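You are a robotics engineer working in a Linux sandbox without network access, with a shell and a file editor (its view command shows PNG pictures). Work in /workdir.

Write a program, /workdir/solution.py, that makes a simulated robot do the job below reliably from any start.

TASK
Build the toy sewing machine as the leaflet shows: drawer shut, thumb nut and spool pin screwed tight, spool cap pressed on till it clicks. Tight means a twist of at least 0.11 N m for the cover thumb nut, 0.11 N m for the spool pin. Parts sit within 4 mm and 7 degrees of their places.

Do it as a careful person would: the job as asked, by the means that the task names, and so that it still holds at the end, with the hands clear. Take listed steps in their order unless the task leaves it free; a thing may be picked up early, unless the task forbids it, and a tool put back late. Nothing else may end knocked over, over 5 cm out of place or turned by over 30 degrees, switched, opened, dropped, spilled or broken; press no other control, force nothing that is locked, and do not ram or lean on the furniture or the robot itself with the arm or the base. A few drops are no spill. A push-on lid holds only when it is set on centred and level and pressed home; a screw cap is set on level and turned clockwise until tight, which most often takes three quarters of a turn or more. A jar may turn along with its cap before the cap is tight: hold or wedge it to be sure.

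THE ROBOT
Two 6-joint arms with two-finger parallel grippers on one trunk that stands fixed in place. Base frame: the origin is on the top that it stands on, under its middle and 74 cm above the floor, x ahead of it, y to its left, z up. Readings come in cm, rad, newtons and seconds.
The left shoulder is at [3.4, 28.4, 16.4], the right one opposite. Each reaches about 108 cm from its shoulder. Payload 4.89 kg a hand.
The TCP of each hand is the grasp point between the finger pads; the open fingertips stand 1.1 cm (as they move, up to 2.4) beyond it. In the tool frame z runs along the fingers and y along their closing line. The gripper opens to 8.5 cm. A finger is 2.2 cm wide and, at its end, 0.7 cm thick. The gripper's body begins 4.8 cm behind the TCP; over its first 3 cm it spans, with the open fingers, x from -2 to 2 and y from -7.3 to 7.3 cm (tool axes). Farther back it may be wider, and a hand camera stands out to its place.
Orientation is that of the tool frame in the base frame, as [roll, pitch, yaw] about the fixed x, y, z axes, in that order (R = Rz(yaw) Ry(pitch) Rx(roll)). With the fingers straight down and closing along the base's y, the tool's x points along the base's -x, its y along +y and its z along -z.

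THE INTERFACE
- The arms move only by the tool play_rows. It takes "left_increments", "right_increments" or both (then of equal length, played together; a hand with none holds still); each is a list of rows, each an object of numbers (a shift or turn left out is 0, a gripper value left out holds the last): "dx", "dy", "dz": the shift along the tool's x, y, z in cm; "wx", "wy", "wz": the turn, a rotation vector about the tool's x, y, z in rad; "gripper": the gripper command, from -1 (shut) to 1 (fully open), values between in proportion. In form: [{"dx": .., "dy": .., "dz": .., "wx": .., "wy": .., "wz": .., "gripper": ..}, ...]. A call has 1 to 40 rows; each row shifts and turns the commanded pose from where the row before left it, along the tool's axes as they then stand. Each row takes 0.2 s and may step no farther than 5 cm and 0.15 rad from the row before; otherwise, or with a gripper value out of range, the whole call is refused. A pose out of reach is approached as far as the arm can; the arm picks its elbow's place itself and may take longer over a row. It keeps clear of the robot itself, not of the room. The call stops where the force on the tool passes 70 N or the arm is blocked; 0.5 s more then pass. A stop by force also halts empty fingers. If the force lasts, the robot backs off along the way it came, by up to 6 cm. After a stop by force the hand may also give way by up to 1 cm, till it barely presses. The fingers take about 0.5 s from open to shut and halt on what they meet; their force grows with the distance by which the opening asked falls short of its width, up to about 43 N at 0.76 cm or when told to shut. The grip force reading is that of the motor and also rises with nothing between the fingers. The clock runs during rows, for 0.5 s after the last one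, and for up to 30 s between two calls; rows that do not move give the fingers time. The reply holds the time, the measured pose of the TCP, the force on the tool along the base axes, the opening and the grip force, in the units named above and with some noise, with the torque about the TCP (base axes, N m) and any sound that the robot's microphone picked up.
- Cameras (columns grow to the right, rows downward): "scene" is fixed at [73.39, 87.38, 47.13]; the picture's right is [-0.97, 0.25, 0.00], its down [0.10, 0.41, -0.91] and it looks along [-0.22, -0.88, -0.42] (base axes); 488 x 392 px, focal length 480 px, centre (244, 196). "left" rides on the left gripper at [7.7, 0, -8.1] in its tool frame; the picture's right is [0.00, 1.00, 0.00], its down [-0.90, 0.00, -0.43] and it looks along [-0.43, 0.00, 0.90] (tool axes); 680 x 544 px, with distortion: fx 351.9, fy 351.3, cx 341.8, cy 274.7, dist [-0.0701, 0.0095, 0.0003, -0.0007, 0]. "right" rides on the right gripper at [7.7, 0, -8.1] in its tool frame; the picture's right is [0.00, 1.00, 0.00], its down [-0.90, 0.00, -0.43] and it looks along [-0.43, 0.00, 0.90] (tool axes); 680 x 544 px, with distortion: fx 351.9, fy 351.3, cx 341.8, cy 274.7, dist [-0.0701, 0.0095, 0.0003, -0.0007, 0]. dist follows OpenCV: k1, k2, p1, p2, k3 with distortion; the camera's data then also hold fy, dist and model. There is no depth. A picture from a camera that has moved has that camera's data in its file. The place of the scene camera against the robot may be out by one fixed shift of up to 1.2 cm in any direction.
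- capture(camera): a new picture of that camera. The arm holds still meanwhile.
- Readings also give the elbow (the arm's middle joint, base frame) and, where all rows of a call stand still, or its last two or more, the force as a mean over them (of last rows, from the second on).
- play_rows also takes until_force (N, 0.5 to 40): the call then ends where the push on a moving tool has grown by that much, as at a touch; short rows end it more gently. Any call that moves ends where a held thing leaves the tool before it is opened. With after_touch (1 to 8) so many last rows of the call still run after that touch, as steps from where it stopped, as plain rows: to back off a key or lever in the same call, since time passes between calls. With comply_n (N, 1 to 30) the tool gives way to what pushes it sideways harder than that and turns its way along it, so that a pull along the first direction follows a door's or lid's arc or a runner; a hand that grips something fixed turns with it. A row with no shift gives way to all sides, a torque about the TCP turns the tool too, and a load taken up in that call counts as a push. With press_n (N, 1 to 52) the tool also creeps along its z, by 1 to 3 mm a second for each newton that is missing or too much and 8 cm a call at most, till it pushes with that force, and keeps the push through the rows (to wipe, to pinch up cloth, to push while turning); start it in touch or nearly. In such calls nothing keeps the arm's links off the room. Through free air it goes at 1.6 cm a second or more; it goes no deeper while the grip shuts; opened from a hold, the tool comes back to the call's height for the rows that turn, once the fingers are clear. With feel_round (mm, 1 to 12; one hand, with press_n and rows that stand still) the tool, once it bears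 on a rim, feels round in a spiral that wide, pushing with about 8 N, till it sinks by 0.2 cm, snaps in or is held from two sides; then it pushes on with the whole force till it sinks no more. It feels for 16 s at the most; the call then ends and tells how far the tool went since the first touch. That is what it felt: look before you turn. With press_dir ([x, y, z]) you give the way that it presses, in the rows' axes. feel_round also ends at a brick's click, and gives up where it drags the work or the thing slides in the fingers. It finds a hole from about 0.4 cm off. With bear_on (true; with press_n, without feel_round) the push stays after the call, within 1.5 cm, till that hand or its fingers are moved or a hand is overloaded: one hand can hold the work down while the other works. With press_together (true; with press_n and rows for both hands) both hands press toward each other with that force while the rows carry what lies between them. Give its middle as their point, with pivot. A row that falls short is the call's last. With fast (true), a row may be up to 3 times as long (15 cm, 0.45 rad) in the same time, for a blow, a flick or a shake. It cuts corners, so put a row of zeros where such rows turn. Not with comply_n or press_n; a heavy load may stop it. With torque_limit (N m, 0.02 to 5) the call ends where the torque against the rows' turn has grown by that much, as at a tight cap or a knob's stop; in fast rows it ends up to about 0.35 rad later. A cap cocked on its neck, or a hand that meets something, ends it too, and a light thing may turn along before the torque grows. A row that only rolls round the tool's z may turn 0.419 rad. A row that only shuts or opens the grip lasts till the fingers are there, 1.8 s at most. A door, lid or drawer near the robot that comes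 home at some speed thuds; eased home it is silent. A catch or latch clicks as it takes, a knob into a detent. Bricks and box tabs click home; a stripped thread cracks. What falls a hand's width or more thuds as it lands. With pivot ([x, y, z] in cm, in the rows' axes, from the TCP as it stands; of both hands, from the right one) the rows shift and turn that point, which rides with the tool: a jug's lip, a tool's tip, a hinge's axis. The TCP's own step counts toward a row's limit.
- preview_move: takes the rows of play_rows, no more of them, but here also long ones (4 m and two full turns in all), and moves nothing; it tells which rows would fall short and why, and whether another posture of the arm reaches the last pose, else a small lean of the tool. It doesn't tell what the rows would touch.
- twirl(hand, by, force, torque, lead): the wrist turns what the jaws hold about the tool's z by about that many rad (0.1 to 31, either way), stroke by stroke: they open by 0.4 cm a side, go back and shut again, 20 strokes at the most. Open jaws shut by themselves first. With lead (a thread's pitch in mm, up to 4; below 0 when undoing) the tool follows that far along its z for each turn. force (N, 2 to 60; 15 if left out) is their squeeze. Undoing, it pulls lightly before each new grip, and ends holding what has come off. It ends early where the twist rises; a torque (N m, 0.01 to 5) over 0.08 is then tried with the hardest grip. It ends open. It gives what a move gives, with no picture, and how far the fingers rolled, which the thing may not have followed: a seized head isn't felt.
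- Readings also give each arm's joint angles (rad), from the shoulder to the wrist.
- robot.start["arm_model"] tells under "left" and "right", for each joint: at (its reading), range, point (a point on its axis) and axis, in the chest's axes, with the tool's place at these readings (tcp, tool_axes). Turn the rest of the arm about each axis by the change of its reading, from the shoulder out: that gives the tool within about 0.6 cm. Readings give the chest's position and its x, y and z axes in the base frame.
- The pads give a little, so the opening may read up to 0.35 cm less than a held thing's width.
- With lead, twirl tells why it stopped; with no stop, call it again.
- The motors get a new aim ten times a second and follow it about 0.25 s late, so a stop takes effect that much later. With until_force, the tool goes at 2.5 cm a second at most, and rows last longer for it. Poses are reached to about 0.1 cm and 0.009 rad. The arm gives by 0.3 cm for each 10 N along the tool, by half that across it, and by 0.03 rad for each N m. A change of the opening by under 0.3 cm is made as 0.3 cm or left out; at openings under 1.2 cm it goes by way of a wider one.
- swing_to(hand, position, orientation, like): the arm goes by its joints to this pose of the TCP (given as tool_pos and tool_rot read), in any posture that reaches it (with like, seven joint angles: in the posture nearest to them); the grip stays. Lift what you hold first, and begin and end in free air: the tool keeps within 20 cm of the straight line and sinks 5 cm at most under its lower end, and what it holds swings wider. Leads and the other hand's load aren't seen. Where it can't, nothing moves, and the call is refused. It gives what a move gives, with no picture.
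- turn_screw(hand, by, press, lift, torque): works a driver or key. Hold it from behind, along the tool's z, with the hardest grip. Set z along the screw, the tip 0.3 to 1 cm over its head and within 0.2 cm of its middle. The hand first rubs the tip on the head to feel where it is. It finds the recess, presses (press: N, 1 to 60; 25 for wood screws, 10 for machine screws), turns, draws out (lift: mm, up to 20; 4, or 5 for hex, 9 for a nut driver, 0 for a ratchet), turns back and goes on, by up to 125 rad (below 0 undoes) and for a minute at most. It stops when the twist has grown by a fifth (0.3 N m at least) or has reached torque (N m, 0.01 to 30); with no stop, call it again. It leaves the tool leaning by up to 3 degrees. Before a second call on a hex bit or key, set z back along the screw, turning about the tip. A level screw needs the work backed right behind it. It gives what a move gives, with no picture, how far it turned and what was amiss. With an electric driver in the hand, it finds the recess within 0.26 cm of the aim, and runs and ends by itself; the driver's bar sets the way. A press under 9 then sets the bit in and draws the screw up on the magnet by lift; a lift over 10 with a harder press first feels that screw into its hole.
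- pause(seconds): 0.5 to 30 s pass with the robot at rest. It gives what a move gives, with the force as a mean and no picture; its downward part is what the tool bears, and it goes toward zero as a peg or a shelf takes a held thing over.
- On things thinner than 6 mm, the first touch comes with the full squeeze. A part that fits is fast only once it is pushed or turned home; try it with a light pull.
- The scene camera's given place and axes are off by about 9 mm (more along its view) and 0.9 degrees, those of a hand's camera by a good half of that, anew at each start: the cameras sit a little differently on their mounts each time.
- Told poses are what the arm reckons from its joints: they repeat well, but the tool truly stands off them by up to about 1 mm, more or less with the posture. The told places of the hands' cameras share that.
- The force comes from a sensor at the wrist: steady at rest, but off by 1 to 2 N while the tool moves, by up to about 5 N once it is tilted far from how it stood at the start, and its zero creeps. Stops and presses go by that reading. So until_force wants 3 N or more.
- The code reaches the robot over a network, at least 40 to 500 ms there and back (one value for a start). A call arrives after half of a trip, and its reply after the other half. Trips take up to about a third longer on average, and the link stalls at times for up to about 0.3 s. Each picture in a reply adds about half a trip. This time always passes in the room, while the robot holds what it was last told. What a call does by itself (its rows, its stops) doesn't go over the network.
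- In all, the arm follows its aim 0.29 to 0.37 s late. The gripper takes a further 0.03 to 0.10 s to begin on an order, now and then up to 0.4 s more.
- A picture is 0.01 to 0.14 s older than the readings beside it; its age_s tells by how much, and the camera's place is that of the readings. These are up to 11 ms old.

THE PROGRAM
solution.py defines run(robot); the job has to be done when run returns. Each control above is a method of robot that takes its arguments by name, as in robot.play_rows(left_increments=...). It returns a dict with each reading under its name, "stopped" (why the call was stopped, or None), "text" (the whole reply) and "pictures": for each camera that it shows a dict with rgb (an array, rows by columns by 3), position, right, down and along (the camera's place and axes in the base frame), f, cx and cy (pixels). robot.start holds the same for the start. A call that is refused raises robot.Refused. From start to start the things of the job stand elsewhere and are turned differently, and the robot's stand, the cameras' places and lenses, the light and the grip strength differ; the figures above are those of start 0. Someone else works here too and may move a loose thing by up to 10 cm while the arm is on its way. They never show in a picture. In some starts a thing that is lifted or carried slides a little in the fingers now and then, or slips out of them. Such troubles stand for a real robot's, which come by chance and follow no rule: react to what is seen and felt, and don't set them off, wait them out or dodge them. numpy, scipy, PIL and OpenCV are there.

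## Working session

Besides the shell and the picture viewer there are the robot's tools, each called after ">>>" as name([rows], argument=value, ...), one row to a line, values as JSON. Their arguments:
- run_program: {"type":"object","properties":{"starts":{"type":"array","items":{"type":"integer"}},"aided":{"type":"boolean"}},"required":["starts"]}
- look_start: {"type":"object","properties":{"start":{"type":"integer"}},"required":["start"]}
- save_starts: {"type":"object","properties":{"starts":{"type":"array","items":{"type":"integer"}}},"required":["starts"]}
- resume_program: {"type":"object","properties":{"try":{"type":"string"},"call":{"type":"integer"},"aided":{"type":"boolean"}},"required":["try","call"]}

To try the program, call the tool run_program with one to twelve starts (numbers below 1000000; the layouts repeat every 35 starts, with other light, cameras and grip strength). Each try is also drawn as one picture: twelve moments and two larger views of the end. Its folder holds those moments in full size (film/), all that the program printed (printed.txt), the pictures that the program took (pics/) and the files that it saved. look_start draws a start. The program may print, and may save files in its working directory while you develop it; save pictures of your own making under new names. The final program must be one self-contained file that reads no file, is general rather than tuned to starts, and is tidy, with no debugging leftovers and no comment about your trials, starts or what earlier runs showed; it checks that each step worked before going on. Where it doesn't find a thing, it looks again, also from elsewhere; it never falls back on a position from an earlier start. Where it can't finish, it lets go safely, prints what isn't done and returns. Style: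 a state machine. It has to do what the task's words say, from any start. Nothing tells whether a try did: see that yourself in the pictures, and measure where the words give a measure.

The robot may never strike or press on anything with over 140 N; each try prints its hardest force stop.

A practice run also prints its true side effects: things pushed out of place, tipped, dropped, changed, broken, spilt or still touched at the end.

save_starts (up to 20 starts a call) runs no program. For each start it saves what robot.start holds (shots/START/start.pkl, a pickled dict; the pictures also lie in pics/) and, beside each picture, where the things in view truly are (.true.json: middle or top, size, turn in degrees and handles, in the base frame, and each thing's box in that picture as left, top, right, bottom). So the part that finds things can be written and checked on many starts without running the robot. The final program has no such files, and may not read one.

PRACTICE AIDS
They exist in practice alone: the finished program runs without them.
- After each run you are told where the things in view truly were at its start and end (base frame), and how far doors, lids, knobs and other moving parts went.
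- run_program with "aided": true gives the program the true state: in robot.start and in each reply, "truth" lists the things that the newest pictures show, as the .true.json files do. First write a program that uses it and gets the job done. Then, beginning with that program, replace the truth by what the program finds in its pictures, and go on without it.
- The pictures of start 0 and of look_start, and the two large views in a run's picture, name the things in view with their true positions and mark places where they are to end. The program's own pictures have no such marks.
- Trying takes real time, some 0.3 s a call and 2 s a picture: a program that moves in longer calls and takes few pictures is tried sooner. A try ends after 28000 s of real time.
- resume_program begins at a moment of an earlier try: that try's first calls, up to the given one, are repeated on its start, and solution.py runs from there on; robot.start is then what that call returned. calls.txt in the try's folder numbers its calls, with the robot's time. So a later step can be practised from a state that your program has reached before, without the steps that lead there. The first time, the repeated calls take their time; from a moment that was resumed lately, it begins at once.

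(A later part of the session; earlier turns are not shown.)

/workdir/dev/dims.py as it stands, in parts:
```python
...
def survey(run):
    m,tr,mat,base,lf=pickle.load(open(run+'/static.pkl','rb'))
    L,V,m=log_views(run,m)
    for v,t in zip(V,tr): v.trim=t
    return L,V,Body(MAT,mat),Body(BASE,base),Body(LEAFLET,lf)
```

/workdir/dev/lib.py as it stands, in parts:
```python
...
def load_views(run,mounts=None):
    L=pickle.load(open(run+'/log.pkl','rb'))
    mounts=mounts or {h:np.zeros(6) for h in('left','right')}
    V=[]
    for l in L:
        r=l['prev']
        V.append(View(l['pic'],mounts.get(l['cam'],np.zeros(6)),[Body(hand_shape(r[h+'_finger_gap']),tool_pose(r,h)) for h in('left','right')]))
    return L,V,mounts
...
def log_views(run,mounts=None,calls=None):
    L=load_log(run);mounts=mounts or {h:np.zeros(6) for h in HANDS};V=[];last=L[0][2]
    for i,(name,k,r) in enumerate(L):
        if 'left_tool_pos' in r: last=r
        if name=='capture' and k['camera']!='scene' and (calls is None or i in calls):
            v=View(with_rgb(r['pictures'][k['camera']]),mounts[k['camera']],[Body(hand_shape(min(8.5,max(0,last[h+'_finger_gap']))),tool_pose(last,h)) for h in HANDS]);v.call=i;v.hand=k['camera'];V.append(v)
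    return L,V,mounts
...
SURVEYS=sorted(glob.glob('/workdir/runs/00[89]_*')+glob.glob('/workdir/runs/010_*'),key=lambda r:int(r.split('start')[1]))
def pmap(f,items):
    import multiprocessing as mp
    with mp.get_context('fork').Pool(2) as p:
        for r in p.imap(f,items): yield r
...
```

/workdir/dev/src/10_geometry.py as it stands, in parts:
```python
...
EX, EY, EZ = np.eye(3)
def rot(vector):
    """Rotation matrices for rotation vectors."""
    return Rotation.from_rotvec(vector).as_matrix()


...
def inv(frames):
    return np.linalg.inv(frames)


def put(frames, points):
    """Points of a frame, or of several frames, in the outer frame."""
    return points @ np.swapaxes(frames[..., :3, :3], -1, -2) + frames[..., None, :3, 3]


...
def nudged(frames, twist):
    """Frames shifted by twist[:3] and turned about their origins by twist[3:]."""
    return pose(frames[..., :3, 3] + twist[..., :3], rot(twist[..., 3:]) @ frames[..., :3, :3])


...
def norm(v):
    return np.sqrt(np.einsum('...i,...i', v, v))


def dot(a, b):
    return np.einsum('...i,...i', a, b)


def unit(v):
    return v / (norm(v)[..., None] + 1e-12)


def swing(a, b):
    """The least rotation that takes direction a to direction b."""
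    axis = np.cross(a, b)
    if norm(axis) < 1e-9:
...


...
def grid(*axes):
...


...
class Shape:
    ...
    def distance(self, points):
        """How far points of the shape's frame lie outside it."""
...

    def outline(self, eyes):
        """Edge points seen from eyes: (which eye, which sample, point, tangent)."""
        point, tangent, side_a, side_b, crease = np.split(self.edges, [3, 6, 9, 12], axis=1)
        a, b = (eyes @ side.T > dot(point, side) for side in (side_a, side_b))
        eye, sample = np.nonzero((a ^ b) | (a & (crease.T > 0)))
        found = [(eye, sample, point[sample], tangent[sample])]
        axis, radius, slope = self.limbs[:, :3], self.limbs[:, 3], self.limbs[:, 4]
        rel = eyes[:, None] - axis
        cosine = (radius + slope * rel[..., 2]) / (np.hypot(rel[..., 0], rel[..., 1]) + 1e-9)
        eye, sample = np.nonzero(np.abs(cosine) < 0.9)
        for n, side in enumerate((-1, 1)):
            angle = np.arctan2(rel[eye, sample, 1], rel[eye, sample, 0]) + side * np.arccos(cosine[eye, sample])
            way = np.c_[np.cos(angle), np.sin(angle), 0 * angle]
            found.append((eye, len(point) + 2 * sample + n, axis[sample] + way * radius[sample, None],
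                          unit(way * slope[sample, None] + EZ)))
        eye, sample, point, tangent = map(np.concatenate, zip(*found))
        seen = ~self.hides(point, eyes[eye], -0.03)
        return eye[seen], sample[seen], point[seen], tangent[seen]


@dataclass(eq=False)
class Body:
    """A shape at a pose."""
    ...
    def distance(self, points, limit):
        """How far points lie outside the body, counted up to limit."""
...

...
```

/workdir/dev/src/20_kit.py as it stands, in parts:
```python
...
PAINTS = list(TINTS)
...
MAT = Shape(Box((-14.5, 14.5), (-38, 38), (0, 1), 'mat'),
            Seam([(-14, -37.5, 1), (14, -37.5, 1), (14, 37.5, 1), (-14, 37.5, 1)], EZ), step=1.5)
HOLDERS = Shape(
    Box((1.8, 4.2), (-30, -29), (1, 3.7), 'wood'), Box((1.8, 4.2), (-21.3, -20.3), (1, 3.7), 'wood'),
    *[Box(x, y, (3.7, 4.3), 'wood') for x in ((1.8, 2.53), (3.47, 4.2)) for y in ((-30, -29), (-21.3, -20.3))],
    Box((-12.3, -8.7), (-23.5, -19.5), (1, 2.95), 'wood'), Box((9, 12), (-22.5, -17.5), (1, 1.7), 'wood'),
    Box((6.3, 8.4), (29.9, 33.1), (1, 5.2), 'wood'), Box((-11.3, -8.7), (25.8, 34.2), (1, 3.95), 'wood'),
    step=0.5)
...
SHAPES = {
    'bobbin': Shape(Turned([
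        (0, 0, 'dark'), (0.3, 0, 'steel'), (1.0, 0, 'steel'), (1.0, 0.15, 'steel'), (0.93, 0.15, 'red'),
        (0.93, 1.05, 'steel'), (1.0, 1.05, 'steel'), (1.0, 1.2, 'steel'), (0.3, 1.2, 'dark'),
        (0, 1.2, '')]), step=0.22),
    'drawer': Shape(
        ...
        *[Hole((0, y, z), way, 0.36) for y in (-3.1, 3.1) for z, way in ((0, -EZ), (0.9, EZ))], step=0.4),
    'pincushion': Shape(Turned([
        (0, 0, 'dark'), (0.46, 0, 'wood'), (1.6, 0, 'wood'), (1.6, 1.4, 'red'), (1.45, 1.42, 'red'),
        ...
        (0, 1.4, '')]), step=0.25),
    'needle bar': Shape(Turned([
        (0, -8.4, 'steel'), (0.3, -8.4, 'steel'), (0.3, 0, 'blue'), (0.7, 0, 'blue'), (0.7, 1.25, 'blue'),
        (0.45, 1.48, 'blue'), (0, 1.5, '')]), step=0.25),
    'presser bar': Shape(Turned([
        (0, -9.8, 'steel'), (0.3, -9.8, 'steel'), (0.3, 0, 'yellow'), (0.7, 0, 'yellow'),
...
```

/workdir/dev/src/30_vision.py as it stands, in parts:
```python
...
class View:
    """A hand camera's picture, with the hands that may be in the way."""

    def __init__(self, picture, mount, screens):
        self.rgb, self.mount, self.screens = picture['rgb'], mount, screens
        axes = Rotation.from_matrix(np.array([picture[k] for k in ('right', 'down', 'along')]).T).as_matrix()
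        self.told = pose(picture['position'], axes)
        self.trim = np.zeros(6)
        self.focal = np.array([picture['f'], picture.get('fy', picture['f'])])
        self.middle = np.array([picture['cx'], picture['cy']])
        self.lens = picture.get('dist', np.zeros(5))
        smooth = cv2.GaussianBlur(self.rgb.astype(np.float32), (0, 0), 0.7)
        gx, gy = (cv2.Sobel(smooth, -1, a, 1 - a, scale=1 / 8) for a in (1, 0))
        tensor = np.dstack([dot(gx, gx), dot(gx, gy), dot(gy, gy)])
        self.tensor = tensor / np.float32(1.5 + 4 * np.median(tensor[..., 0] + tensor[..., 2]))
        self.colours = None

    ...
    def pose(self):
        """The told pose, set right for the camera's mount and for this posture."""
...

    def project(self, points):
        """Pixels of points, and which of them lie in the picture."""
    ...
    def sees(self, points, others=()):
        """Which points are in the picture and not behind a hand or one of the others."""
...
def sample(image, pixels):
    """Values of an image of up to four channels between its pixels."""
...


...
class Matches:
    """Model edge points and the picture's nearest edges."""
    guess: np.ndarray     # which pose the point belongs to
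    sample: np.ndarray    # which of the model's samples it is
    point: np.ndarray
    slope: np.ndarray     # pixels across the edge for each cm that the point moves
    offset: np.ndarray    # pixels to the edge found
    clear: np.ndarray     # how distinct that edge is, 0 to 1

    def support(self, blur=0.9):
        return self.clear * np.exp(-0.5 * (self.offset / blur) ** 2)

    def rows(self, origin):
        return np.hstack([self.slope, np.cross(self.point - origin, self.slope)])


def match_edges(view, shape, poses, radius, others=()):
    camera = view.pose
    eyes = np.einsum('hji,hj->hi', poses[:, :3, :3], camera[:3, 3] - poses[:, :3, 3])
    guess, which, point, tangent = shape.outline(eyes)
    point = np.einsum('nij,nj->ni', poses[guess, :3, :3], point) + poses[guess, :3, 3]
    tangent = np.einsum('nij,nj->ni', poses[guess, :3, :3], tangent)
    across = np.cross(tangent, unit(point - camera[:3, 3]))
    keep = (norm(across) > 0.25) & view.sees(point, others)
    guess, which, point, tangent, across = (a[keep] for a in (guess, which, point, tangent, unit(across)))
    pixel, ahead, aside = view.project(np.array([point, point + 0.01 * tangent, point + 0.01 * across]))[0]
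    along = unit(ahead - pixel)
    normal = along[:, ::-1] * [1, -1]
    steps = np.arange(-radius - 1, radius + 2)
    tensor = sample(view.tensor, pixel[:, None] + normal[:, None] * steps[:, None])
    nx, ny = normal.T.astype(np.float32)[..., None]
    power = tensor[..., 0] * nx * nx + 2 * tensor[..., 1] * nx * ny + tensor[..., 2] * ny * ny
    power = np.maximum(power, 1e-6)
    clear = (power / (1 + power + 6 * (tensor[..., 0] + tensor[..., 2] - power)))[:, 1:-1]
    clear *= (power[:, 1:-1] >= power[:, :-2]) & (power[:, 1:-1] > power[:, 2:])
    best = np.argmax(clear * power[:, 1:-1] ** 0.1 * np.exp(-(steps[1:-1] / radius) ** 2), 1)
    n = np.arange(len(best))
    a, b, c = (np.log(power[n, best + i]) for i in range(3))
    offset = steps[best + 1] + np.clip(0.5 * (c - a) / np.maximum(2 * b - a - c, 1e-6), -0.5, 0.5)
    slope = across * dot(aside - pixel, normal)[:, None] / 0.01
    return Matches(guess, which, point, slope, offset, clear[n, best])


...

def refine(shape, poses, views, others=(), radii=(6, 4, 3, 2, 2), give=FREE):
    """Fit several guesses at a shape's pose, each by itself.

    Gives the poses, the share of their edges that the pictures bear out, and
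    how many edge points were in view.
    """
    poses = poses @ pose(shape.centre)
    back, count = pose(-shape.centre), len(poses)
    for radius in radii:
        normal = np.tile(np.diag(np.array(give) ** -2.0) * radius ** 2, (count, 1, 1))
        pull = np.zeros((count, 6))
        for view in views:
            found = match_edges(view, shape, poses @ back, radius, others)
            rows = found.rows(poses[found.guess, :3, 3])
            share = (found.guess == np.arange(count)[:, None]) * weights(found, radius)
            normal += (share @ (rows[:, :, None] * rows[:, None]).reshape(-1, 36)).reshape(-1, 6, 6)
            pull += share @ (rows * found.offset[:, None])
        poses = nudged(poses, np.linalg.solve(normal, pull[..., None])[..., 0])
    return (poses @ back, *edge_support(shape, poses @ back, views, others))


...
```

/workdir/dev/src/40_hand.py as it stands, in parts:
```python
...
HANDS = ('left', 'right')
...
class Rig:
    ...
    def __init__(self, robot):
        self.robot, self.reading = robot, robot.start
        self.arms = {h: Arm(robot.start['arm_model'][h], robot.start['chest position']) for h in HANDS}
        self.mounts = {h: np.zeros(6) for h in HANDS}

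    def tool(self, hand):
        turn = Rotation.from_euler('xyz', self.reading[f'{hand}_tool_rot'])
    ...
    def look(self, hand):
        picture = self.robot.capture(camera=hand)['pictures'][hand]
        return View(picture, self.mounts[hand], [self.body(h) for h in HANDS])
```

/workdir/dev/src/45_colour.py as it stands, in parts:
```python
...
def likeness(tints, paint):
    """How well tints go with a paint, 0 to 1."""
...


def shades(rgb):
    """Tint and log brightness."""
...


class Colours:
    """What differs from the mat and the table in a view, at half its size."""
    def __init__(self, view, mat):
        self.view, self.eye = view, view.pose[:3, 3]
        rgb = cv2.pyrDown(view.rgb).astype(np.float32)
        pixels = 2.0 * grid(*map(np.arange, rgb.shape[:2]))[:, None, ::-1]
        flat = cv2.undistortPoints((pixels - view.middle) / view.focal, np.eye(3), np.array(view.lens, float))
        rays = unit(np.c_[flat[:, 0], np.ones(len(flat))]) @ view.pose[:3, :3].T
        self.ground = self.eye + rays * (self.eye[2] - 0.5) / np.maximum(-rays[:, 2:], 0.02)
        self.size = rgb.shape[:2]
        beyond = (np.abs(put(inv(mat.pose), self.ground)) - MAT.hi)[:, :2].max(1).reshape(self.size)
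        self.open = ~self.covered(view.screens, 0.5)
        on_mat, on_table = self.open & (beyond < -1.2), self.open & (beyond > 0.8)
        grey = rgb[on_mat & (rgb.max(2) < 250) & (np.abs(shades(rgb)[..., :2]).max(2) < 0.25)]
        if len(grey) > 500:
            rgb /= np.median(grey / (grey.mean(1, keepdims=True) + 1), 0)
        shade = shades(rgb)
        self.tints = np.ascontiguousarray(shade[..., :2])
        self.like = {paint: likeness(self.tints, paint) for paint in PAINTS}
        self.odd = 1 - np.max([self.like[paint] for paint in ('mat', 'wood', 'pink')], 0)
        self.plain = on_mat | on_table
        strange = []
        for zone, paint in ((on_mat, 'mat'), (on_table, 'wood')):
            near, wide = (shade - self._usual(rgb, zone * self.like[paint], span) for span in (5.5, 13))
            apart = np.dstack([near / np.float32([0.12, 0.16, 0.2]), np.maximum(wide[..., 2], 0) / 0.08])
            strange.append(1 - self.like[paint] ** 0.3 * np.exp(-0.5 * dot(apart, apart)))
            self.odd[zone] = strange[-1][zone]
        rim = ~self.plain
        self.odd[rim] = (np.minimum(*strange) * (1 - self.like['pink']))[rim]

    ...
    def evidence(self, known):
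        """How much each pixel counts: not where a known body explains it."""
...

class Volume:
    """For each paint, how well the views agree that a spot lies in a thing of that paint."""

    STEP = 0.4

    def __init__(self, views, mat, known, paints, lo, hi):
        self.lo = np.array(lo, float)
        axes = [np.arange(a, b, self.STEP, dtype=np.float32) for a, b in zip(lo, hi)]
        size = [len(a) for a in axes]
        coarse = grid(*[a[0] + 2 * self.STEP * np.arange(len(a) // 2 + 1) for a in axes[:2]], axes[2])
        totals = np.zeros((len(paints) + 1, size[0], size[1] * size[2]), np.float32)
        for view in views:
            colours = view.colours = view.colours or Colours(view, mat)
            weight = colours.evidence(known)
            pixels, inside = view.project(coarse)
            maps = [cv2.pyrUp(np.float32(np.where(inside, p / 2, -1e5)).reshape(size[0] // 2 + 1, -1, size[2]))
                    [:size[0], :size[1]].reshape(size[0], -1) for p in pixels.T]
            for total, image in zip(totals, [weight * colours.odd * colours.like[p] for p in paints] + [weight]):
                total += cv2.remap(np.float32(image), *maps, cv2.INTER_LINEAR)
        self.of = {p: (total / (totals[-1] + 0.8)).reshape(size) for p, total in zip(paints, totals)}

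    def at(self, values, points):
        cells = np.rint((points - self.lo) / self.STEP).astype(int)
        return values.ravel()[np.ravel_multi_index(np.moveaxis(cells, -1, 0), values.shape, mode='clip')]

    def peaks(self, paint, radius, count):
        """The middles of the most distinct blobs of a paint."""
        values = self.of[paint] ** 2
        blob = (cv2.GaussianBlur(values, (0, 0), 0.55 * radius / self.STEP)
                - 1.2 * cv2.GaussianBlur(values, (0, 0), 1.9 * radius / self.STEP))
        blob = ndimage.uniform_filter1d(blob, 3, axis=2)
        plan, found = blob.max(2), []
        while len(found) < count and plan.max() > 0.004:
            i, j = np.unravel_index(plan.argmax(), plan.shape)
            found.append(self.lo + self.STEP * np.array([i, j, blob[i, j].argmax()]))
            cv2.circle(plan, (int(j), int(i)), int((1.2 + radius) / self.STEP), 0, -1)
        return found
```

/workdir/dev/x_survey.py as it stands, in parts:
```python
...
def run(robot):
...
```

View /workdir/tmp/a.png

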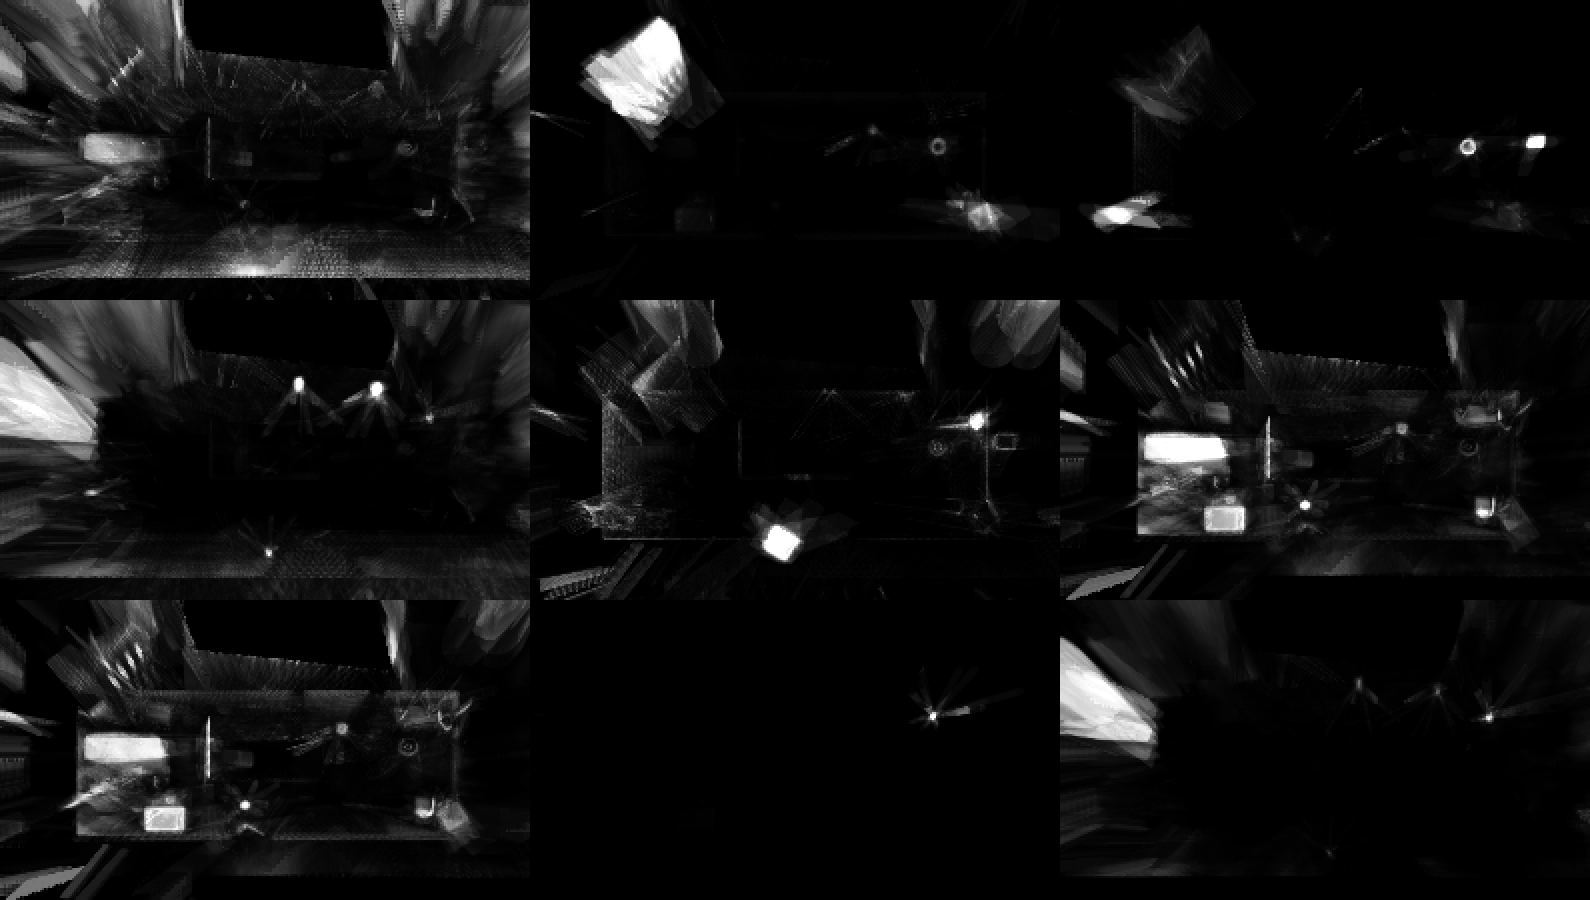

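```bash
cd /workdir && python3 - <<'EOF'
p='dev/src/45_colour.py'
s=open(p).read()
a=s.index('class Volume')
s=s[:a]+'''class Volume:
    """For each paint, how well the views agree that a spot lies in a thing of that paint."""

    STEP = 0.4

    def __init__(self, views, known, paints, lo, hi):
        self.lo = np.array(lo, np.float32)
        axes = [np.arange(a, b, self.STEP) for a, b in zip(lo, hi)]
        self.size = nx, ny, nz = [len(a) for a in axes]
        coarse = grid(*[a[0] + 2 * self.STEP * np.arange(len(a) // 2 + 1) for a in axes[:2]], axes[2])
        totals = np.zeros((len(paints) + 1, nx, ny * nz), np.float32)
        for view in views:
            colours = view.colours
            weight = colours.evidence(known)
            pixels, inside = view.project(coarse)
            maps = [cv2.pyrUp(np.float32(np.where(inside, p / 2, -1e5)).reshape(nx // 2 + 1, -1, nz))
                    [:nx, :ny].reshape(nx, -1) for p in pixels.T]
            images = [weight * colours.odd * (1 + colours.like.get(p, 1)) / 2 for p in paints] + [weight]
            for total, image in zip(totals, images):
                total += cv2.remap(np.float32(image), *maps, cv2.INTER_LINEAR)
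        self.of = {p: (total / (totals[-1] + 0.8)).reshape(self.size) ** 2 for p, total in zip(paints, totals)}

    def at(self, paint, points):
        cells = np.moveaxis(((points - self.lo) / self.STEP + 0.5).astype(int), -1, 0)
        return self.of[paint].ravel()[np.ravel_multi_index(cells, self.size, mode='clip')]

    def peaks(self, paint, radius, count):
        """The middles of the most distinct blobs of a paint."""
        inner, outer = (cv2.GaussianBlur(self.of[paint], (0, 0), k * radius / self.STEP) for k in (0.55, 1.9))
        blob = ndimage.uniform_filter1d(inner - 1.1 * outer, 3, axis=2)
        plan, found = blob.max(2), []
        while len(found) < count and plan.max() > 0.01:
            i, j = np.unravel_index(plan.argmax(), plan.shape)
            found.append(self.lo + self.STEP * np.array([i, j, blob[i, j].argmax()]))
            cv2.circle(plan, (int(j), int(i)), int((1.2 + radius) / self.STEP), 0, -1)
        return found

    def guesses(self, part, place, mat, count):
        """Unlike poses in which a part fills the blob at a place."""
        dice, shape = np.random.default_rng(0), part.shape
        some = dice.choice(len(shape.skin), 70)
        skin, normals = shape.skin[some] - part.heart, shape.normals[some]
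        probes = np.vstack([skin - 0.1 * normals, skin + 0.7 * normals]).astype(np.float32)

        def fill(frames):
            points = put(frames.astype(np.float32), probes)
            values = self.at(part.paint, points)
            sunk = ground(mat, points[:, :70]) - points[:, :70, 2]
            return (values[:, :70].mean(1) - 0.6 * (values * (points[..., 2] > 0.5))[:, 70:].mean(1)
                    - 0.15 * np.maximum(sunk.max(1), -0.15 * sunk.max(1)))

        frames = pose(place + dice.normal(0, 0.3 * part.girth, (250, 3)), Rotation.random(250, dice).as_matrix())
        score = fill(frames)
        for size in np.geomspace(0.4, 0.03, 60):
            tried = nudged(frames, dice.normal(0, size, (len(frames), 6)) * ([part.girth] * 3 + [0.8] * 3))
            new = fill(tried)
            frames[new > score], score = tried[new > score], np.maximum(new, score)
        return part.distinct(frames[np.argsort(-score)] @ pose(-part.heart), count), score.max()


def ground(mat, points):
    """The height of the mat or the table under points."""
    local = np.abs((points - mat.pose[:3, 3]) @ mat.pose[:3, :2])
    return MAT.hi[2] * ((local[..., 0] < MAT.hi[0]) & (local[..., 1] < MAT.hi[1]))


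def paint_support(shape, poses, views, others=()):
    """For each pose, how well the pictures' colours go with the shape's paints."""
    some = np.linspace(0, len(shape.skin) - 1, 150).astype(int)
    normals = shape.normals[some] @ np.swapaxes(poses[:, :3, :3], 1, 2)
    points = put(poses, shape.skin[some])
    total, count = np.zeros((2, len(poses)))
    for view in views:
        facing = dot(normals, unit(view.pose[:3, 3] - points))
        weight = facing * (facing > 0.35) * view.sees(points.reshape(-1, 3), others).reshape(facing.shape)
        tints = shades(sample(view.rgb, view.project(points)[0]) / view.grey)[..., :2]
        for paint in set(shape.paints[some]):
            own = shape.paints[some] == paint
            total += (likeness(tints[:, own], PAINTS[paint]) ** 0.2 * weight[:, own]).sum(1)
        count += weight.sum(1)
    return total / (count + 1)


'''
s=s.replace('''        if len(grey) > 500:
            rgb /= np.median(grey / (grey.mean(1, keepdims=True) + 1), 0)
''','''        if len(grey) > 5000:
            view.grey[:] = np.median(grey / (grey.mean(1, keepdims=True) + 1), 0)
        rgb /= view.grey
''')
open(p,'w').write(s)
p='dev/src/30_vision.py'
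s=open(p).read()
s=s.replace('''    def __init__(self, picture, mount, screens):
        self.rgb, self.mount, self.screens = picture['rgb'], mount, screens
''','''    def __init__(self, picture, mount, grey, screens):
        self.rgb, self.mount, self.grey, self.screens = picture['rgb'], mount, grey, screens
''')
open(p,'w').write(s)
p='dev/src/40_hand.py'
s=open(p).read()
s=s.replace("        self.mounts = {h: np.zeros(6) for h in HANDS}\n","        self.mounts = {h: np.zeros(6) for h in HANDS}\n        self.greys = {h: np.ones(3, np.float32) for h in HANDS}\n").replace("View(picture, self.mounts[hand], [","View(picture, self.mounts[hand], self.greys[hand], [")
open(p,'w').write(s)
p='dev/lib.py'
s=open(p).read()
s=s.replace("np.zeros(6)),[Body(","np.zeros(6)),np.ones(3,np.float32),[Body(").replace("mounts[k['camera']],[Body","mounts[k['camera']],G[k['camera']],[Body").replace("V=[];last=L[0][2]","V=[];last=L[0][2];G={h:np.ones(3,np.float32) for h in HANDS}")
open(p,'w').write(s)
EOF
cat >> dev/src/20_kit.py <<'EOF'
HALF_TURN_X, HALF_TURN_Y, HALF_TURN_Z = rot(np.pi * np.eye(3))
FORWARD = np.array([EY, EZ, EX]).T


@dataclass
class Part:
    """A part of the kit and its place in the machine."""
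    name: str
    seat: np.ndarray            # its pose on the base
    paint: str                  # the paint to look for
    heart: np.ndarray           # the middle of its thickest portion
    girth: float                # about half the width of that portion
    round: bool = True          # whether it is alike all round its z
    twins: tuple = ()           # turns about its middle that change nothing
    home: np.ndarray = None     # its pose in its holder on the mat

    def __post_init__(self):
        self.shape, self.heart = SHAPES[self.name], np.array(self.heart, float)
        self.twins = self.turned([np.eye(3), *self.twins])

    def turned(self, turns):
        return pose(self.shape.centre, turns) @ pose(-self.shape.centre)

    def apart(self, one, others):
        """How far poses of the part lie from one, and by what angle."""
        rel = (inv(one) @ others)[..., None, :, :] @ self.twins
        cosine = rel[..., 2, 2] if self.round else (np.trace(rel, axis1=-2, axis2=-1) - 2) / 2
        centre = self.shape.centre[None]
        return norm(put(rel, centre) - centre)[..., 0, 0], np.arccos(np.clip(cosine.max(-1), -1, 1))

    def distinct(self, poses, count):
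        """The first few poses that differ from each other."""
        kept = []
        while len(poses) and len(kept) < count:
            kept.append(poses[0])
            shift, angle = self.apart(poses[0], poses)
            poses = poses[shift + angle * self.shape.reach > 0.6]
        return np.array(kept)


PARTS = {part.name: part for part in (
    Part('bobbin', pose((0, -7, 1.8)), 'any', (0, 0, 0.6), 1.0, twins=[HALF_TURN_X]),
    Part('drawer', pose((6, 0.5, 0.55), FORWARD), 'brown', (0, 1, -2.9), 2.4, round=False),
    Part('plate', pose((0, -7, 3.2)), 'steel', (0, 0, 0.45), 2.6, round=False,
         twins=[HALF_TURN_X, HALF_TURN_Y, HALF_TURN_Z], home=pose((10.5, -20, 1.7))),
    Part('pincushion', pose((-4.1, 0.5, 3.2)), 'red', (0, 0, 1.7), 1.5),
    Part('thimble', pose((4.3, 0.5, 3.2)), 'brass', (0, 0, 1.1), 1.0),
    Part('pillar', pose((0, 7, 3.2)), 'pink', (0, 0, 3.5), 2.4, round=False),
    Part('knob', pose((2.1, 7, 6.7), FORWARD), 'cream', (0, 0, 0.6), 1.1, home=pose((8.4, 31.5, 4), FORWARD)),
    Part('arm', pose((0, 0, 10.2)), 'pink', (0, -2, 1.3), 3.0, round=False, home=pose((-10.5, -25.6, 3))),
    Part('shaft', pose((0.8, 9.75, 12), swing(EZ, EY)), 'red', (0, 0, 0.7), 1.8,
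         home=pose((3, -19.3, 4.1), swing(EZ, EY))),
    Part('cover', pose((0, 2.5, 12.8)), 'cream', (0, 0, 0.7), 2.6, round=False, home=pose((-3.5, -28, 1))),
    Part('nut', pose((-1, -0.5, 14.2)), 'brass', (0, 0, 0.7), 1.1, twins=[HALF_TURN_X]),
    Part('pin', pose((-1, 6, 14.2)), 'brown', (0, 0, 1.05), 1.2),
    Part('needle bar', pose((0.7, -8.05, 14.2)), 'blue', (0, 0, 0.75), 0.7, home=pose((-10, 27.4, 9.45))),
    Part('presser bar', pose((-0.7, -5.75, 14.2)), 'yellow', (0, 0, 0.75), 0.7, home=pose((-10, 32.6, 10.85))),
    Part('spool', pose((-1, 6, 16.3)), 'red', (0, 0, 2.2), 1.6, twins=[HALF_TURN_X]),
    Part('cap', pose((-1, 6, 20.7)), 'cream', (0, 0, 0.7), 0.9))}


EOF
cat >> dev/src/50_find.py <<'EOF'
def best_views(views, place, count):
    """The views that show a place from nearest."""
    showing = [v for v in views if v.sees(place[None])[0]]
    return sorted(showing, key=lambda v: norm(v.pose[:3, 3] - place))[:count]


def best_fit(part, poses, views, others, radii=(6, 4, 3)):
    """The best pose that guesses lead to, and its score from 0 to 1."""
    for radii in (radii, (3, 2, 2)):
        poses, edges, _ = refine(part.shape, poses, views, others, radii)
        score = edges * paint_support(part.shape, poses, views, others)
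        poses = part.distinct(poses[np.argsort(-score)], 5)
    return poses[0], score.max()


EOF
cat > tmp/t6.py <<'EOF'
import sys;sys.path.insert(0,'dev')
from dims import *
def f(run):
    L,V,mat,base,lf=survey(run);W={n:Body(SHAPES[n],p) for n,p in pickle.load(open(run+'/parts.pkl','rb')).items()}
    t=time.time();c=mat.pose[:3,3];known=[base,lf,Body(HOLDERS,mat.pose)]
    for v in V: v.colours=Colours(v,mat)
    vol=Volume(V,known,list({p.paint for p in PARTS.values()}),c+[-33,-53,0.3],c+[27,53,13])
    out=[]
    for n,part in PARTS.items():
        res=[]
        for pk in vol.peaks(part.paint,part.girth,5):
            G,fill=vol.guesses(part,pk,mat,24)
            P,sc=best_fit(part,G,best_views(V,pk,7),known+[mat]);res.append((sc,*part.apart(W[n].pose,P),fill))
        res=np.array(res);ok=(res[:,1]<.4)&(res[:,2]<.2)
        tr=best_fit(part,W[n].pose[None],best_views(V,W[n].centre,7),known+[mat])[1]
        a=res[ok,0].max() if ok.any() else 0;k=np.argmax(res[:,0]*~ok)
        if a-res[k,0]*~ok[k]<0.1: out.append(f'{n} T{tr:.2f} got{a:.2f} F{res[k,0]:.2f}({res[k,1]:.1f},{res[k,2]:.1f})')
    return run[-7:]+f' {time.time()-t:.0f}s '+'; '.join(out)
for r in pmap(f,SURVEYS[:12]): print(r)
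EOF
python3 tmp/t6.py
```

```text
_start0 88s bobbin T0.32 got0.00 F0.14(45.2,1.0); drawer T0.51 got0.00 F0.45(1.7,3.1); pincushion T0.35 got0.34 F0.31(29.0,0.2); thimble T0.37 got0.40 F0.36(22.1,1.4); arm T0.59 got0.00 F0.22(0.9,0.4); needle bar T0.44 got0.44 F0.43(0.9,0.2)
_start1 88s bobbin T0.52 got0.00 F0.28(18.6,0.7); pincushion T0.35 got0.35 F0.27(18.3,0.2); arm T0.54 got0.00 F0.32(0.7,0.0); pin T0.44 got0.00 F0.37(0.5,0.2); cap T0.64 got0.00 F0.46(0.2,1.2)
_start2 90s bobbin T0.50 got0.00 F0.16(20.6,1.6); drawer T0.44 got0.39 F0.33(1.6,3.0); pillar T0.41 got0.00 F0.32(50.5,0.4); knob T0.43 got0.00 F0.17(66.2,1.6); arm T0.57 got0.00 F0.20(0.3,2.9); pin T0.42 got0.00 F0.20(3.2,1.3); needle bar T0.45 got0.00 F0.28(1.3,0.3); spool T0.35 got0.00 F0.13(1.2,0.8)
_start3 89s bobbin T0.56 got0.00 F0.32(38.8,0.4); arm T0.60 got0.00 F0.26(3.0,0.0); pin T0.41 got0.00 F0.21(62.1,1.5); spool T0.48 got0.00 F0.15(0.7,0.5)
_start4 92s bobbin T0.56 got0.00 F0.23(25.6,0.8); cover T0.83 got0.00 F0.69(0.5,3.1); needle bar T0.51 got0.00 F0.33(0.8,0.2); presser bar T0.45 got0.00 F0.28(2.5,0.5); spool T0.40 got0.00 F0.16(1.3,0.2)
_start5 86s bobbin T0.58 got0.00 F0.16(26.2,1.5); thimble T0.40 got0.00 F0.42(0.1,2.9); pillar T0.48 got0.00 F0.21(74.4,1.4); arm T0.51 got0.00 F0.24(3.2,0.0); shaft T0.36 got0.00 F0.23(12.7,3.1); nut T0.44 got0.44 F0.34(67.3,0.8); spool T0.52 got0.00 F0.19(0.4,0.4)
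_start6 92s bobbin T0.56 got0.00 F0.15(13.7,0.5); drawer T0.50 got0.47 F0.44(0.1,3.1); pincushion T0.36 got0.36 F0.27(13.6,0.3); thimble T0.32 got0.00 F0.29(8.1,0.8); pillar T0.51 got0.49 F0.40(0.8,3.1); arm T0.50 got0.00 F0.30(0.6,3.1)
_start7 94s bobbin T0.54 got0.00 F0.13(12.5,0.2); drawer T0.50 got0.49 F0.49(0.1,3.1); knob T0.50 got0.00 F0.16(65.5,1.6); cap T0.57 got0.58 F0.55(11.7,0.7)
_start8 88s bobbin T0.50 got0.00 F0.18(18.3,0.1); drawer T0.52 got0.00 F0.51(0.1,3.1); plate T0.66 got0.00 F0.28(15.4,1.0); knob T0.48 got0.00 F0.17(66.5,1.6); arm T0.56 got0.00 F0.19(3.5,0.1); spool T0.37 got0.00 F0.15(0.8,0.5)
_start9 94s bobbin T0.53 got0.00 F0.18(9.5,0.2); drawer T0.46 got0.00 F0.43(1.7,3.1); knob T0.47 got0.00 F0.19(66.1,1.6); arm T0.62 got0.00 F0.27(4.3,0.0); needle bar T0.46 got0.00 F0.31(0.8,0.2); presser bar T0.47 got0.00 F0.30(2.7,0.5)
start10 93s bobbin T0.52 got0.00 F0.14(8.8,1.3); drawer T0.50 got0.00 F0.46(1.7,3.1); thimble T0.36 got0.38 F0.33(30.8,1.2); arm T0.61 got0.00 F0.29(0.4,3.1); shaft T0.40 got0.38 F0.29(0.5,0.1); presser bar T0.39 got0.00 F0.30(0.7,0.1)
start11 88s bobbin T0.51 got0.00 F0.18(19.6,0.1); drawer T0.49 got0.49 F0.53(0.1,3.1); arm T0.56 got0.00 F0.30(1.9,0.0); needle bar T0.52 got0.00 F0.35(0.6,0.1)
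```

```bash
cd /workdir && python3 - <<'EOF'
p='dev/src/30_vision.py'
s=open(p).read()
s=s.replace("""    clear: np.ndarray     # how distinct that edge is, 0 to 1
""","""    clear: np.ndarray     # how distinct that edge is, 0 to 1
    profile: np.ndarray   # the same for each pixel of the line searched
""")
s=s.replace("offset, clear[n, best])","offset, clear[n, best], clear)")
s=s.replace('''def refine(''','''def hunt(shape, poses, views, others=(), reach=0.5):
    """Move guesses that may be out by some reach to where most of their edges meet one."""
    dice, out = np.random.default_rng(0), poses @ pose(shape.centre)
    nearest = min(norm(view.pose[:3, 3] - out[0, :3, 3]) for view in views)
    radius = int(np.clip(2.4 * reach * views[0].focal[0] / nearest, 6, 30))
    found = [match_edges(view, shape, poses, radius, others, 400 // len(views)) for view in views]
    guess, profile = (np.concatenate([getattr(f, key) for f in found]) for key in ('guess', 'profile'))
    rows = np.vstack([f.rows(out[f.guess, :3, 3]) for f in found]).astype(np.float32)
    give = reach * np.repeat([1, 1 / max(shape.reach, 2.5)], 3)
    best = np.zeros((len(poses), 8, 6))
    for size in (1, 0.6, 0.35, 0.2, 0.1):
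        bell = 0.5 * (np.arange(-8, 9)[None] / (0.8 + 0.15 * size * radius)) ** 2
        soft = np.exp(ndimage.grey_dilation(np.log(np.pad(profile, ((0, 1), (3, 3))) + 1e-3), structure=-bell))
        for g in range(len(poses)):
            own = np.nonzero(guess == g)[0]
            tried = np.vstack([best[g], np.repeat(best[g], 30, 0) + dice.normal(0, size, (240, 6)) * give])
            at = np.clip(np.float32(tried) @ rows[own].T + (radius + 3.5), 0, 2 * radius + 6).astype(int)
            best[g] = tried[np.argsort(-soft[own, at].sum(1), kind='stable')[:8]]
    return nudged(out, best[:, 0]) @ pose(-shape.centre)


def refine(''',1)
s=s.replace("def match_edges(view, shape, poses, radius, others=()):","def match_edges(view, shape, poses, radius, others=(), most=None):")
s=s.replace("shape.outline(eyes)","shape.outline(eyes, most)")
s=s.replace("found = match_edges(view, shape, poses @ back, radius, others)","found = match_edges(view, shape, poses @ back, radius, others, 80 if count > 6 else None)")
open(p,'w').write(s)
p='dev/src/10_geometry.py'
s=open(p).read()
s=s.replace("def outline(self, eyes):","def outline(self, eyes, most=None):").replace('''        eye, sample, point, tangent = map(np.concatenate, zip(*found))
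''','''        eye, sample, point, tangent = map(np.concatenate, zip(*found))
        if most:
            keep = sample * 0.618034 % 1 * len(eye) < most * len(eyes)
            eye, sample, point, tangent = eye[keep], sample[keep], point[keep], tangent[keep]
''')
open(p,'w').write(s)
p='dev/src/45_colour.py'
s=open(p).read()
a=s.index('    def guesses');b=s.index('def ground')
s=s[:a]+'''    def guesses(self, part, place, mat):
        """Unlike poses in which a part fills the blob at a place: lying flat, leaning, or raised."""
        dice, shape = np.random.default_rng(0), part.shape
        some = np.linspace(0, len(shape.skin) - 1, 100).astype(int)
        skin, normals = shape.skin[some] - part.heart, shape.normals[some]
        probes = np.vstack([skin - 0.1 * normals, skin + 0.7 * normals]).astype(np.float32)

        def fill(frames, raised):
            points = put(frames.astype(np.float32), probes)
            sunk = (ground(mat, points[:, :100]) - points[:, :100, 2]).max(1) + 0.12
            lift = np.maximum(sunk, 0) if raised else sunk
            frames[:, 2, 3] += lift
            points[..., 2] += lift[:, None]
            values = self.at(part.paint, points)
            return values[:, :100].mean(1) - 0.6 * values[:, 100:].mean(1)

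        found = []
        for leaning, raised, count in ((0, False, 10), (1, False, 10), (1, True, 4)):
            axes = rot(dice.uniform(0, 7, (72, 1)) * EZ) @ np.tile(SQUARE_TURNS, (3, 1, 1))
            give = np.r_[[part.girth] * 3, leaning, leaning, 1]
            frames = nudged(pose(place, axes), dice.normal(0, 0.3, (72, 6)) * give)
            score = fill(frames, raised)
            for size in np.geomspace(0.5, 0.03, 70):
                tried = nudged(frames, dice.normal(0, size, (72, 6)) * give)
                new = fill(tried, raised)
                frames[new > score], score = tried[new > score], np.maximum(new, score)
            found.append(part.distinct(frames[np.argsort(-score)] @ pose(-part.heart), count))
        return np.vstack(found)


'''+s[b:]
s=s.replace('''        self.of = {p: (total / (totals[-1] + 0.8)).reshape(self.size) ** 2 for p, total in zip(paints, totals)}
''','''        self.of = {p: (total / (totals[-1] + 0.8)).reshape(self.size) ** 2 for p, total in zip(paints, totals)}
        self.seen = totals[-1].reshape(self.size)[..., 0] > 0.8
        self.plan = grid(*axes[:2], [0]).reshape(nx, ny, 3)

    def patches(self, mask, width):
        """The portions of a mask over the plan that are at least so wide."""
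        disc = cv2.getStructuringElement(cv2.MORPH_ELLIPSE, [int(width / self.STEP) | 1] * 2)
        return cv2.morphologyEx(np.uint8(mask), cv2.MORPH_OPEN, disc) > 0
''')
s=s.replace("def peaks(self, paint, radius, count):","def peaks(self, paint, radius, allowed, count):").replace("plan, found = blob.max(2), []","plan, found = blob.max(2) * allowed, []")
open(p,'w').write(s)
p='dev/src/20_kit.py'
s=open(p).read()
s=s.replace("FORWARD = ","SQUARE_TURNS = Rotation.create_group('O').as_matrix()\nFORWARD = ")
s=s.replace('''        self.twins = self.turned([np.eye(3), *self.twins])

    def turned(self, turns):
        return pose(self.shape.centre, turns) @ pose(-self.shape.centre)
''','''        self.twins = pose(self.heart, [np.eye(3), *self.twins]) @ pose(-self.heart)
        turned = pose(self.heart, SQUARE_TURNS) @ pose(-self.heart)
        overlap = (self.shape.distance(put(turned, self.shape.skin[::5])) < 0.55).mean(1)
        self.lookalikes = self.distinct(turned[overlap > 0.7], 24)
''')
s=s.replace("'pink', (0, -2, 1.3), 3.0","'pink', (0, 0, 1.0), 3.0")
open(p,'w').write(s)
p='dev/src/50_find.py'
s=open(p).read()
a=s.index('def best_fit')
s=s[:a]+'''def best_fit(part, poses, views, others, reach=0.5, rounds=2):
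    """The best pose that guesses and their lookalikes lead to, and its score from 0 to 1."""
    kept = poses[:0]
    for _ in range(rounds):
        poses = np.vstack([kept, hunt(part.shape, poses, views, others, reach)])
        poses, edges, seen = refine(part.shape, poses, views, others, (4, 3, 2))
        score = edges * paint_support(part.shape, poses, views, others)
        order = np.argsort(-(score - 0.45 * score.max()) * seen)
        kept = part.distinct(poses[order], 2)
        poses = np.vstack([kept[0] @ part.lookalikes, kept[1:]])
        if score.max() < 0.13:
            break
    return kept[0], score[order[0]]


'''
open(p,'w').write(s)
EOF
cat > tmp/t6.py <<'EOF'
import sys;sys.path.insert(0,'dev')
from dims import *
def f(run):
    L,V,mat,base,lf=survey(run);W={n:Body(SHAPES[n],p) for n,p in pickle.load(open(run+'/parts.pkl','rb')).items()}
    c=mat.pose[:3,3];known=[base,lf,Body(HOLDERS,mat.pose)]
    for v in V: v.colours=Colours(v,mat)
    vol=Volume(V,known,list({p.paint for p in PARTS.values()}),c+[-33,-53,0.3],c+[27,53,13])
    out=[];t=time.time()
    for n,part in PARTS.items():
        h=put(W[n].pose,part.heart[None])[0]
        pk=vol.peaks(part.paint,part.girth,norm((vol.plan-h)[...,:2])<(8 if n=='arm' else 5 if n=='cover' else 2.5),1)
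        if not pk: out.append(n+' nopeak');continue
        pk=pk[0];G=vol.guesses(part,pk,mat)
        if part.home is not None and norm(put(mat.pose@part.home,part.heart[None])[0]-pk)<part.shape.reach: G=np.r_[G,[mat.pose@part.home]]
        P,sc=best_fit(part,G,best_views(V,pk,7),known+[mat]);d,a=part.apart(W[n].pose,P)
        if d>.4 or a>.2:
            tr=best_fit(part,W[n].pose[None],best_views(V,pk,7),known+[mat],0.01,1)[1]
            out.append(f'{n} T{tr:.2f} F{sc:.2f}({d:.1f},{a:.1f})')
    return run[-7:]+f' {time.time()-t:.0f}s '+'; '.join(out)
print({n:len(p.lookalikes) for n,p in PARTS.items()})
for r in pmap(f,SURVEYS): print(r)
EOF
python3 tmp/t6.py
```

```text
{'bobbin': 3, 'drawer': 8, 'plate': 1, 'pincushion': 6, 'thimble': 6, 'pillar': 8, 'knob': 6, 'arm': 3, 'shaft': 1, 'cover': 4, 'nut': 3, 'pin': 1, 'needle bar': 1, 'presser bar': 1, 'spool': 1, 'cap': 6}
_start0 18s cap T0.68 F0.59(0.3,3.1)
_start1 17s pincushion T0.35 F0.29(0.2,0.3); cap T0.64 F0.57(0.3,3.1)
_start2 18s pincushion T0.32 F0.18(0.8,3.1); cap T0.60 F0.51(0.3,3.1)
_start3 18s cap T0.65 F0.60(0.1,0.4)
_start4 18s pincushion T0.34 F0.36(0.2,0.2); cap T0.66 F0.57(0.3,3.1)
_start5 17s thimble T0.40 F0.42(0.1,2.8); cap T0.64 F0.57(0.3,3.1)
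_start6 17s arm T0.50 F0.24(2.5,0.0); cap T0.64 F0.54(0.3,3.1)
_start7 17s pincushion T0.36 F0.35(0.1,0.2); cap T0.58 F0.53(0.3,3.1)
_start8 17s cap T0.60 F0.52(0.3,3.1)
_start9 18s pincushion T0.37 F0.36(0.3,0.3); cap T0.63 F0.56(0.3,3.1)
start10 18s pincushion T0.35 F0.32(0.2,0.2); thimble T0.36 F0.33(0.2,2.6); cap T0.58 F0.49(0.3,3.1)
start11 17s cap T0.62 F0.53(0.3,3.1)
start12 17s pincushion T0.34 F0.29(0.2,0.2); cap T0.67 F0.57(0.3,3.1)
start13 17s cap T0.56 F0.51(0.4,3.1)
start14 17s pincushion T0.39 F0.34(0.2,0.3); cap T0.63 F0.56(0.3,3.1)
start15 17s pincushion T0.36 F0.32(0.3,0.3); cap T0.62 F0.54(0.3,3.1)
start16 16s thimble T0.56 F0.56(0.4,0.2); cap T0.68 F0.58(0.3,3.1)
start17 16s cap T0.65 F0.58(0.3,3.1)
start18 17s pincushion T0.38 F0.32(0.3,0.3); cap T0.61 F0.56(0.3,3.1)
start19 16s pincushion T0.40 F0.26(1.4,0.1); cap T0.56 F0.51(0.4,3.1)
start20 17s pincushion T0.37 F0.26(0.2,0.3); cap T0.61 F0.52(0.3,3.1)
start21 16s pincushion T0.36 F0.25(1.6,3.1); cap T0.64 F0.55(0.3,3.1)
start22 17s cap T0.62 F0.54(0.3,3.1)
start23 17s pincushion T0.33 F0.34(0.2,0.2); cap T0.48 F0.48(0.3,3.1)
start35 17s pincushion T0.36 F0.33(0.2,0.2); cap T0.67 F0.58(0.3,3.1)
```

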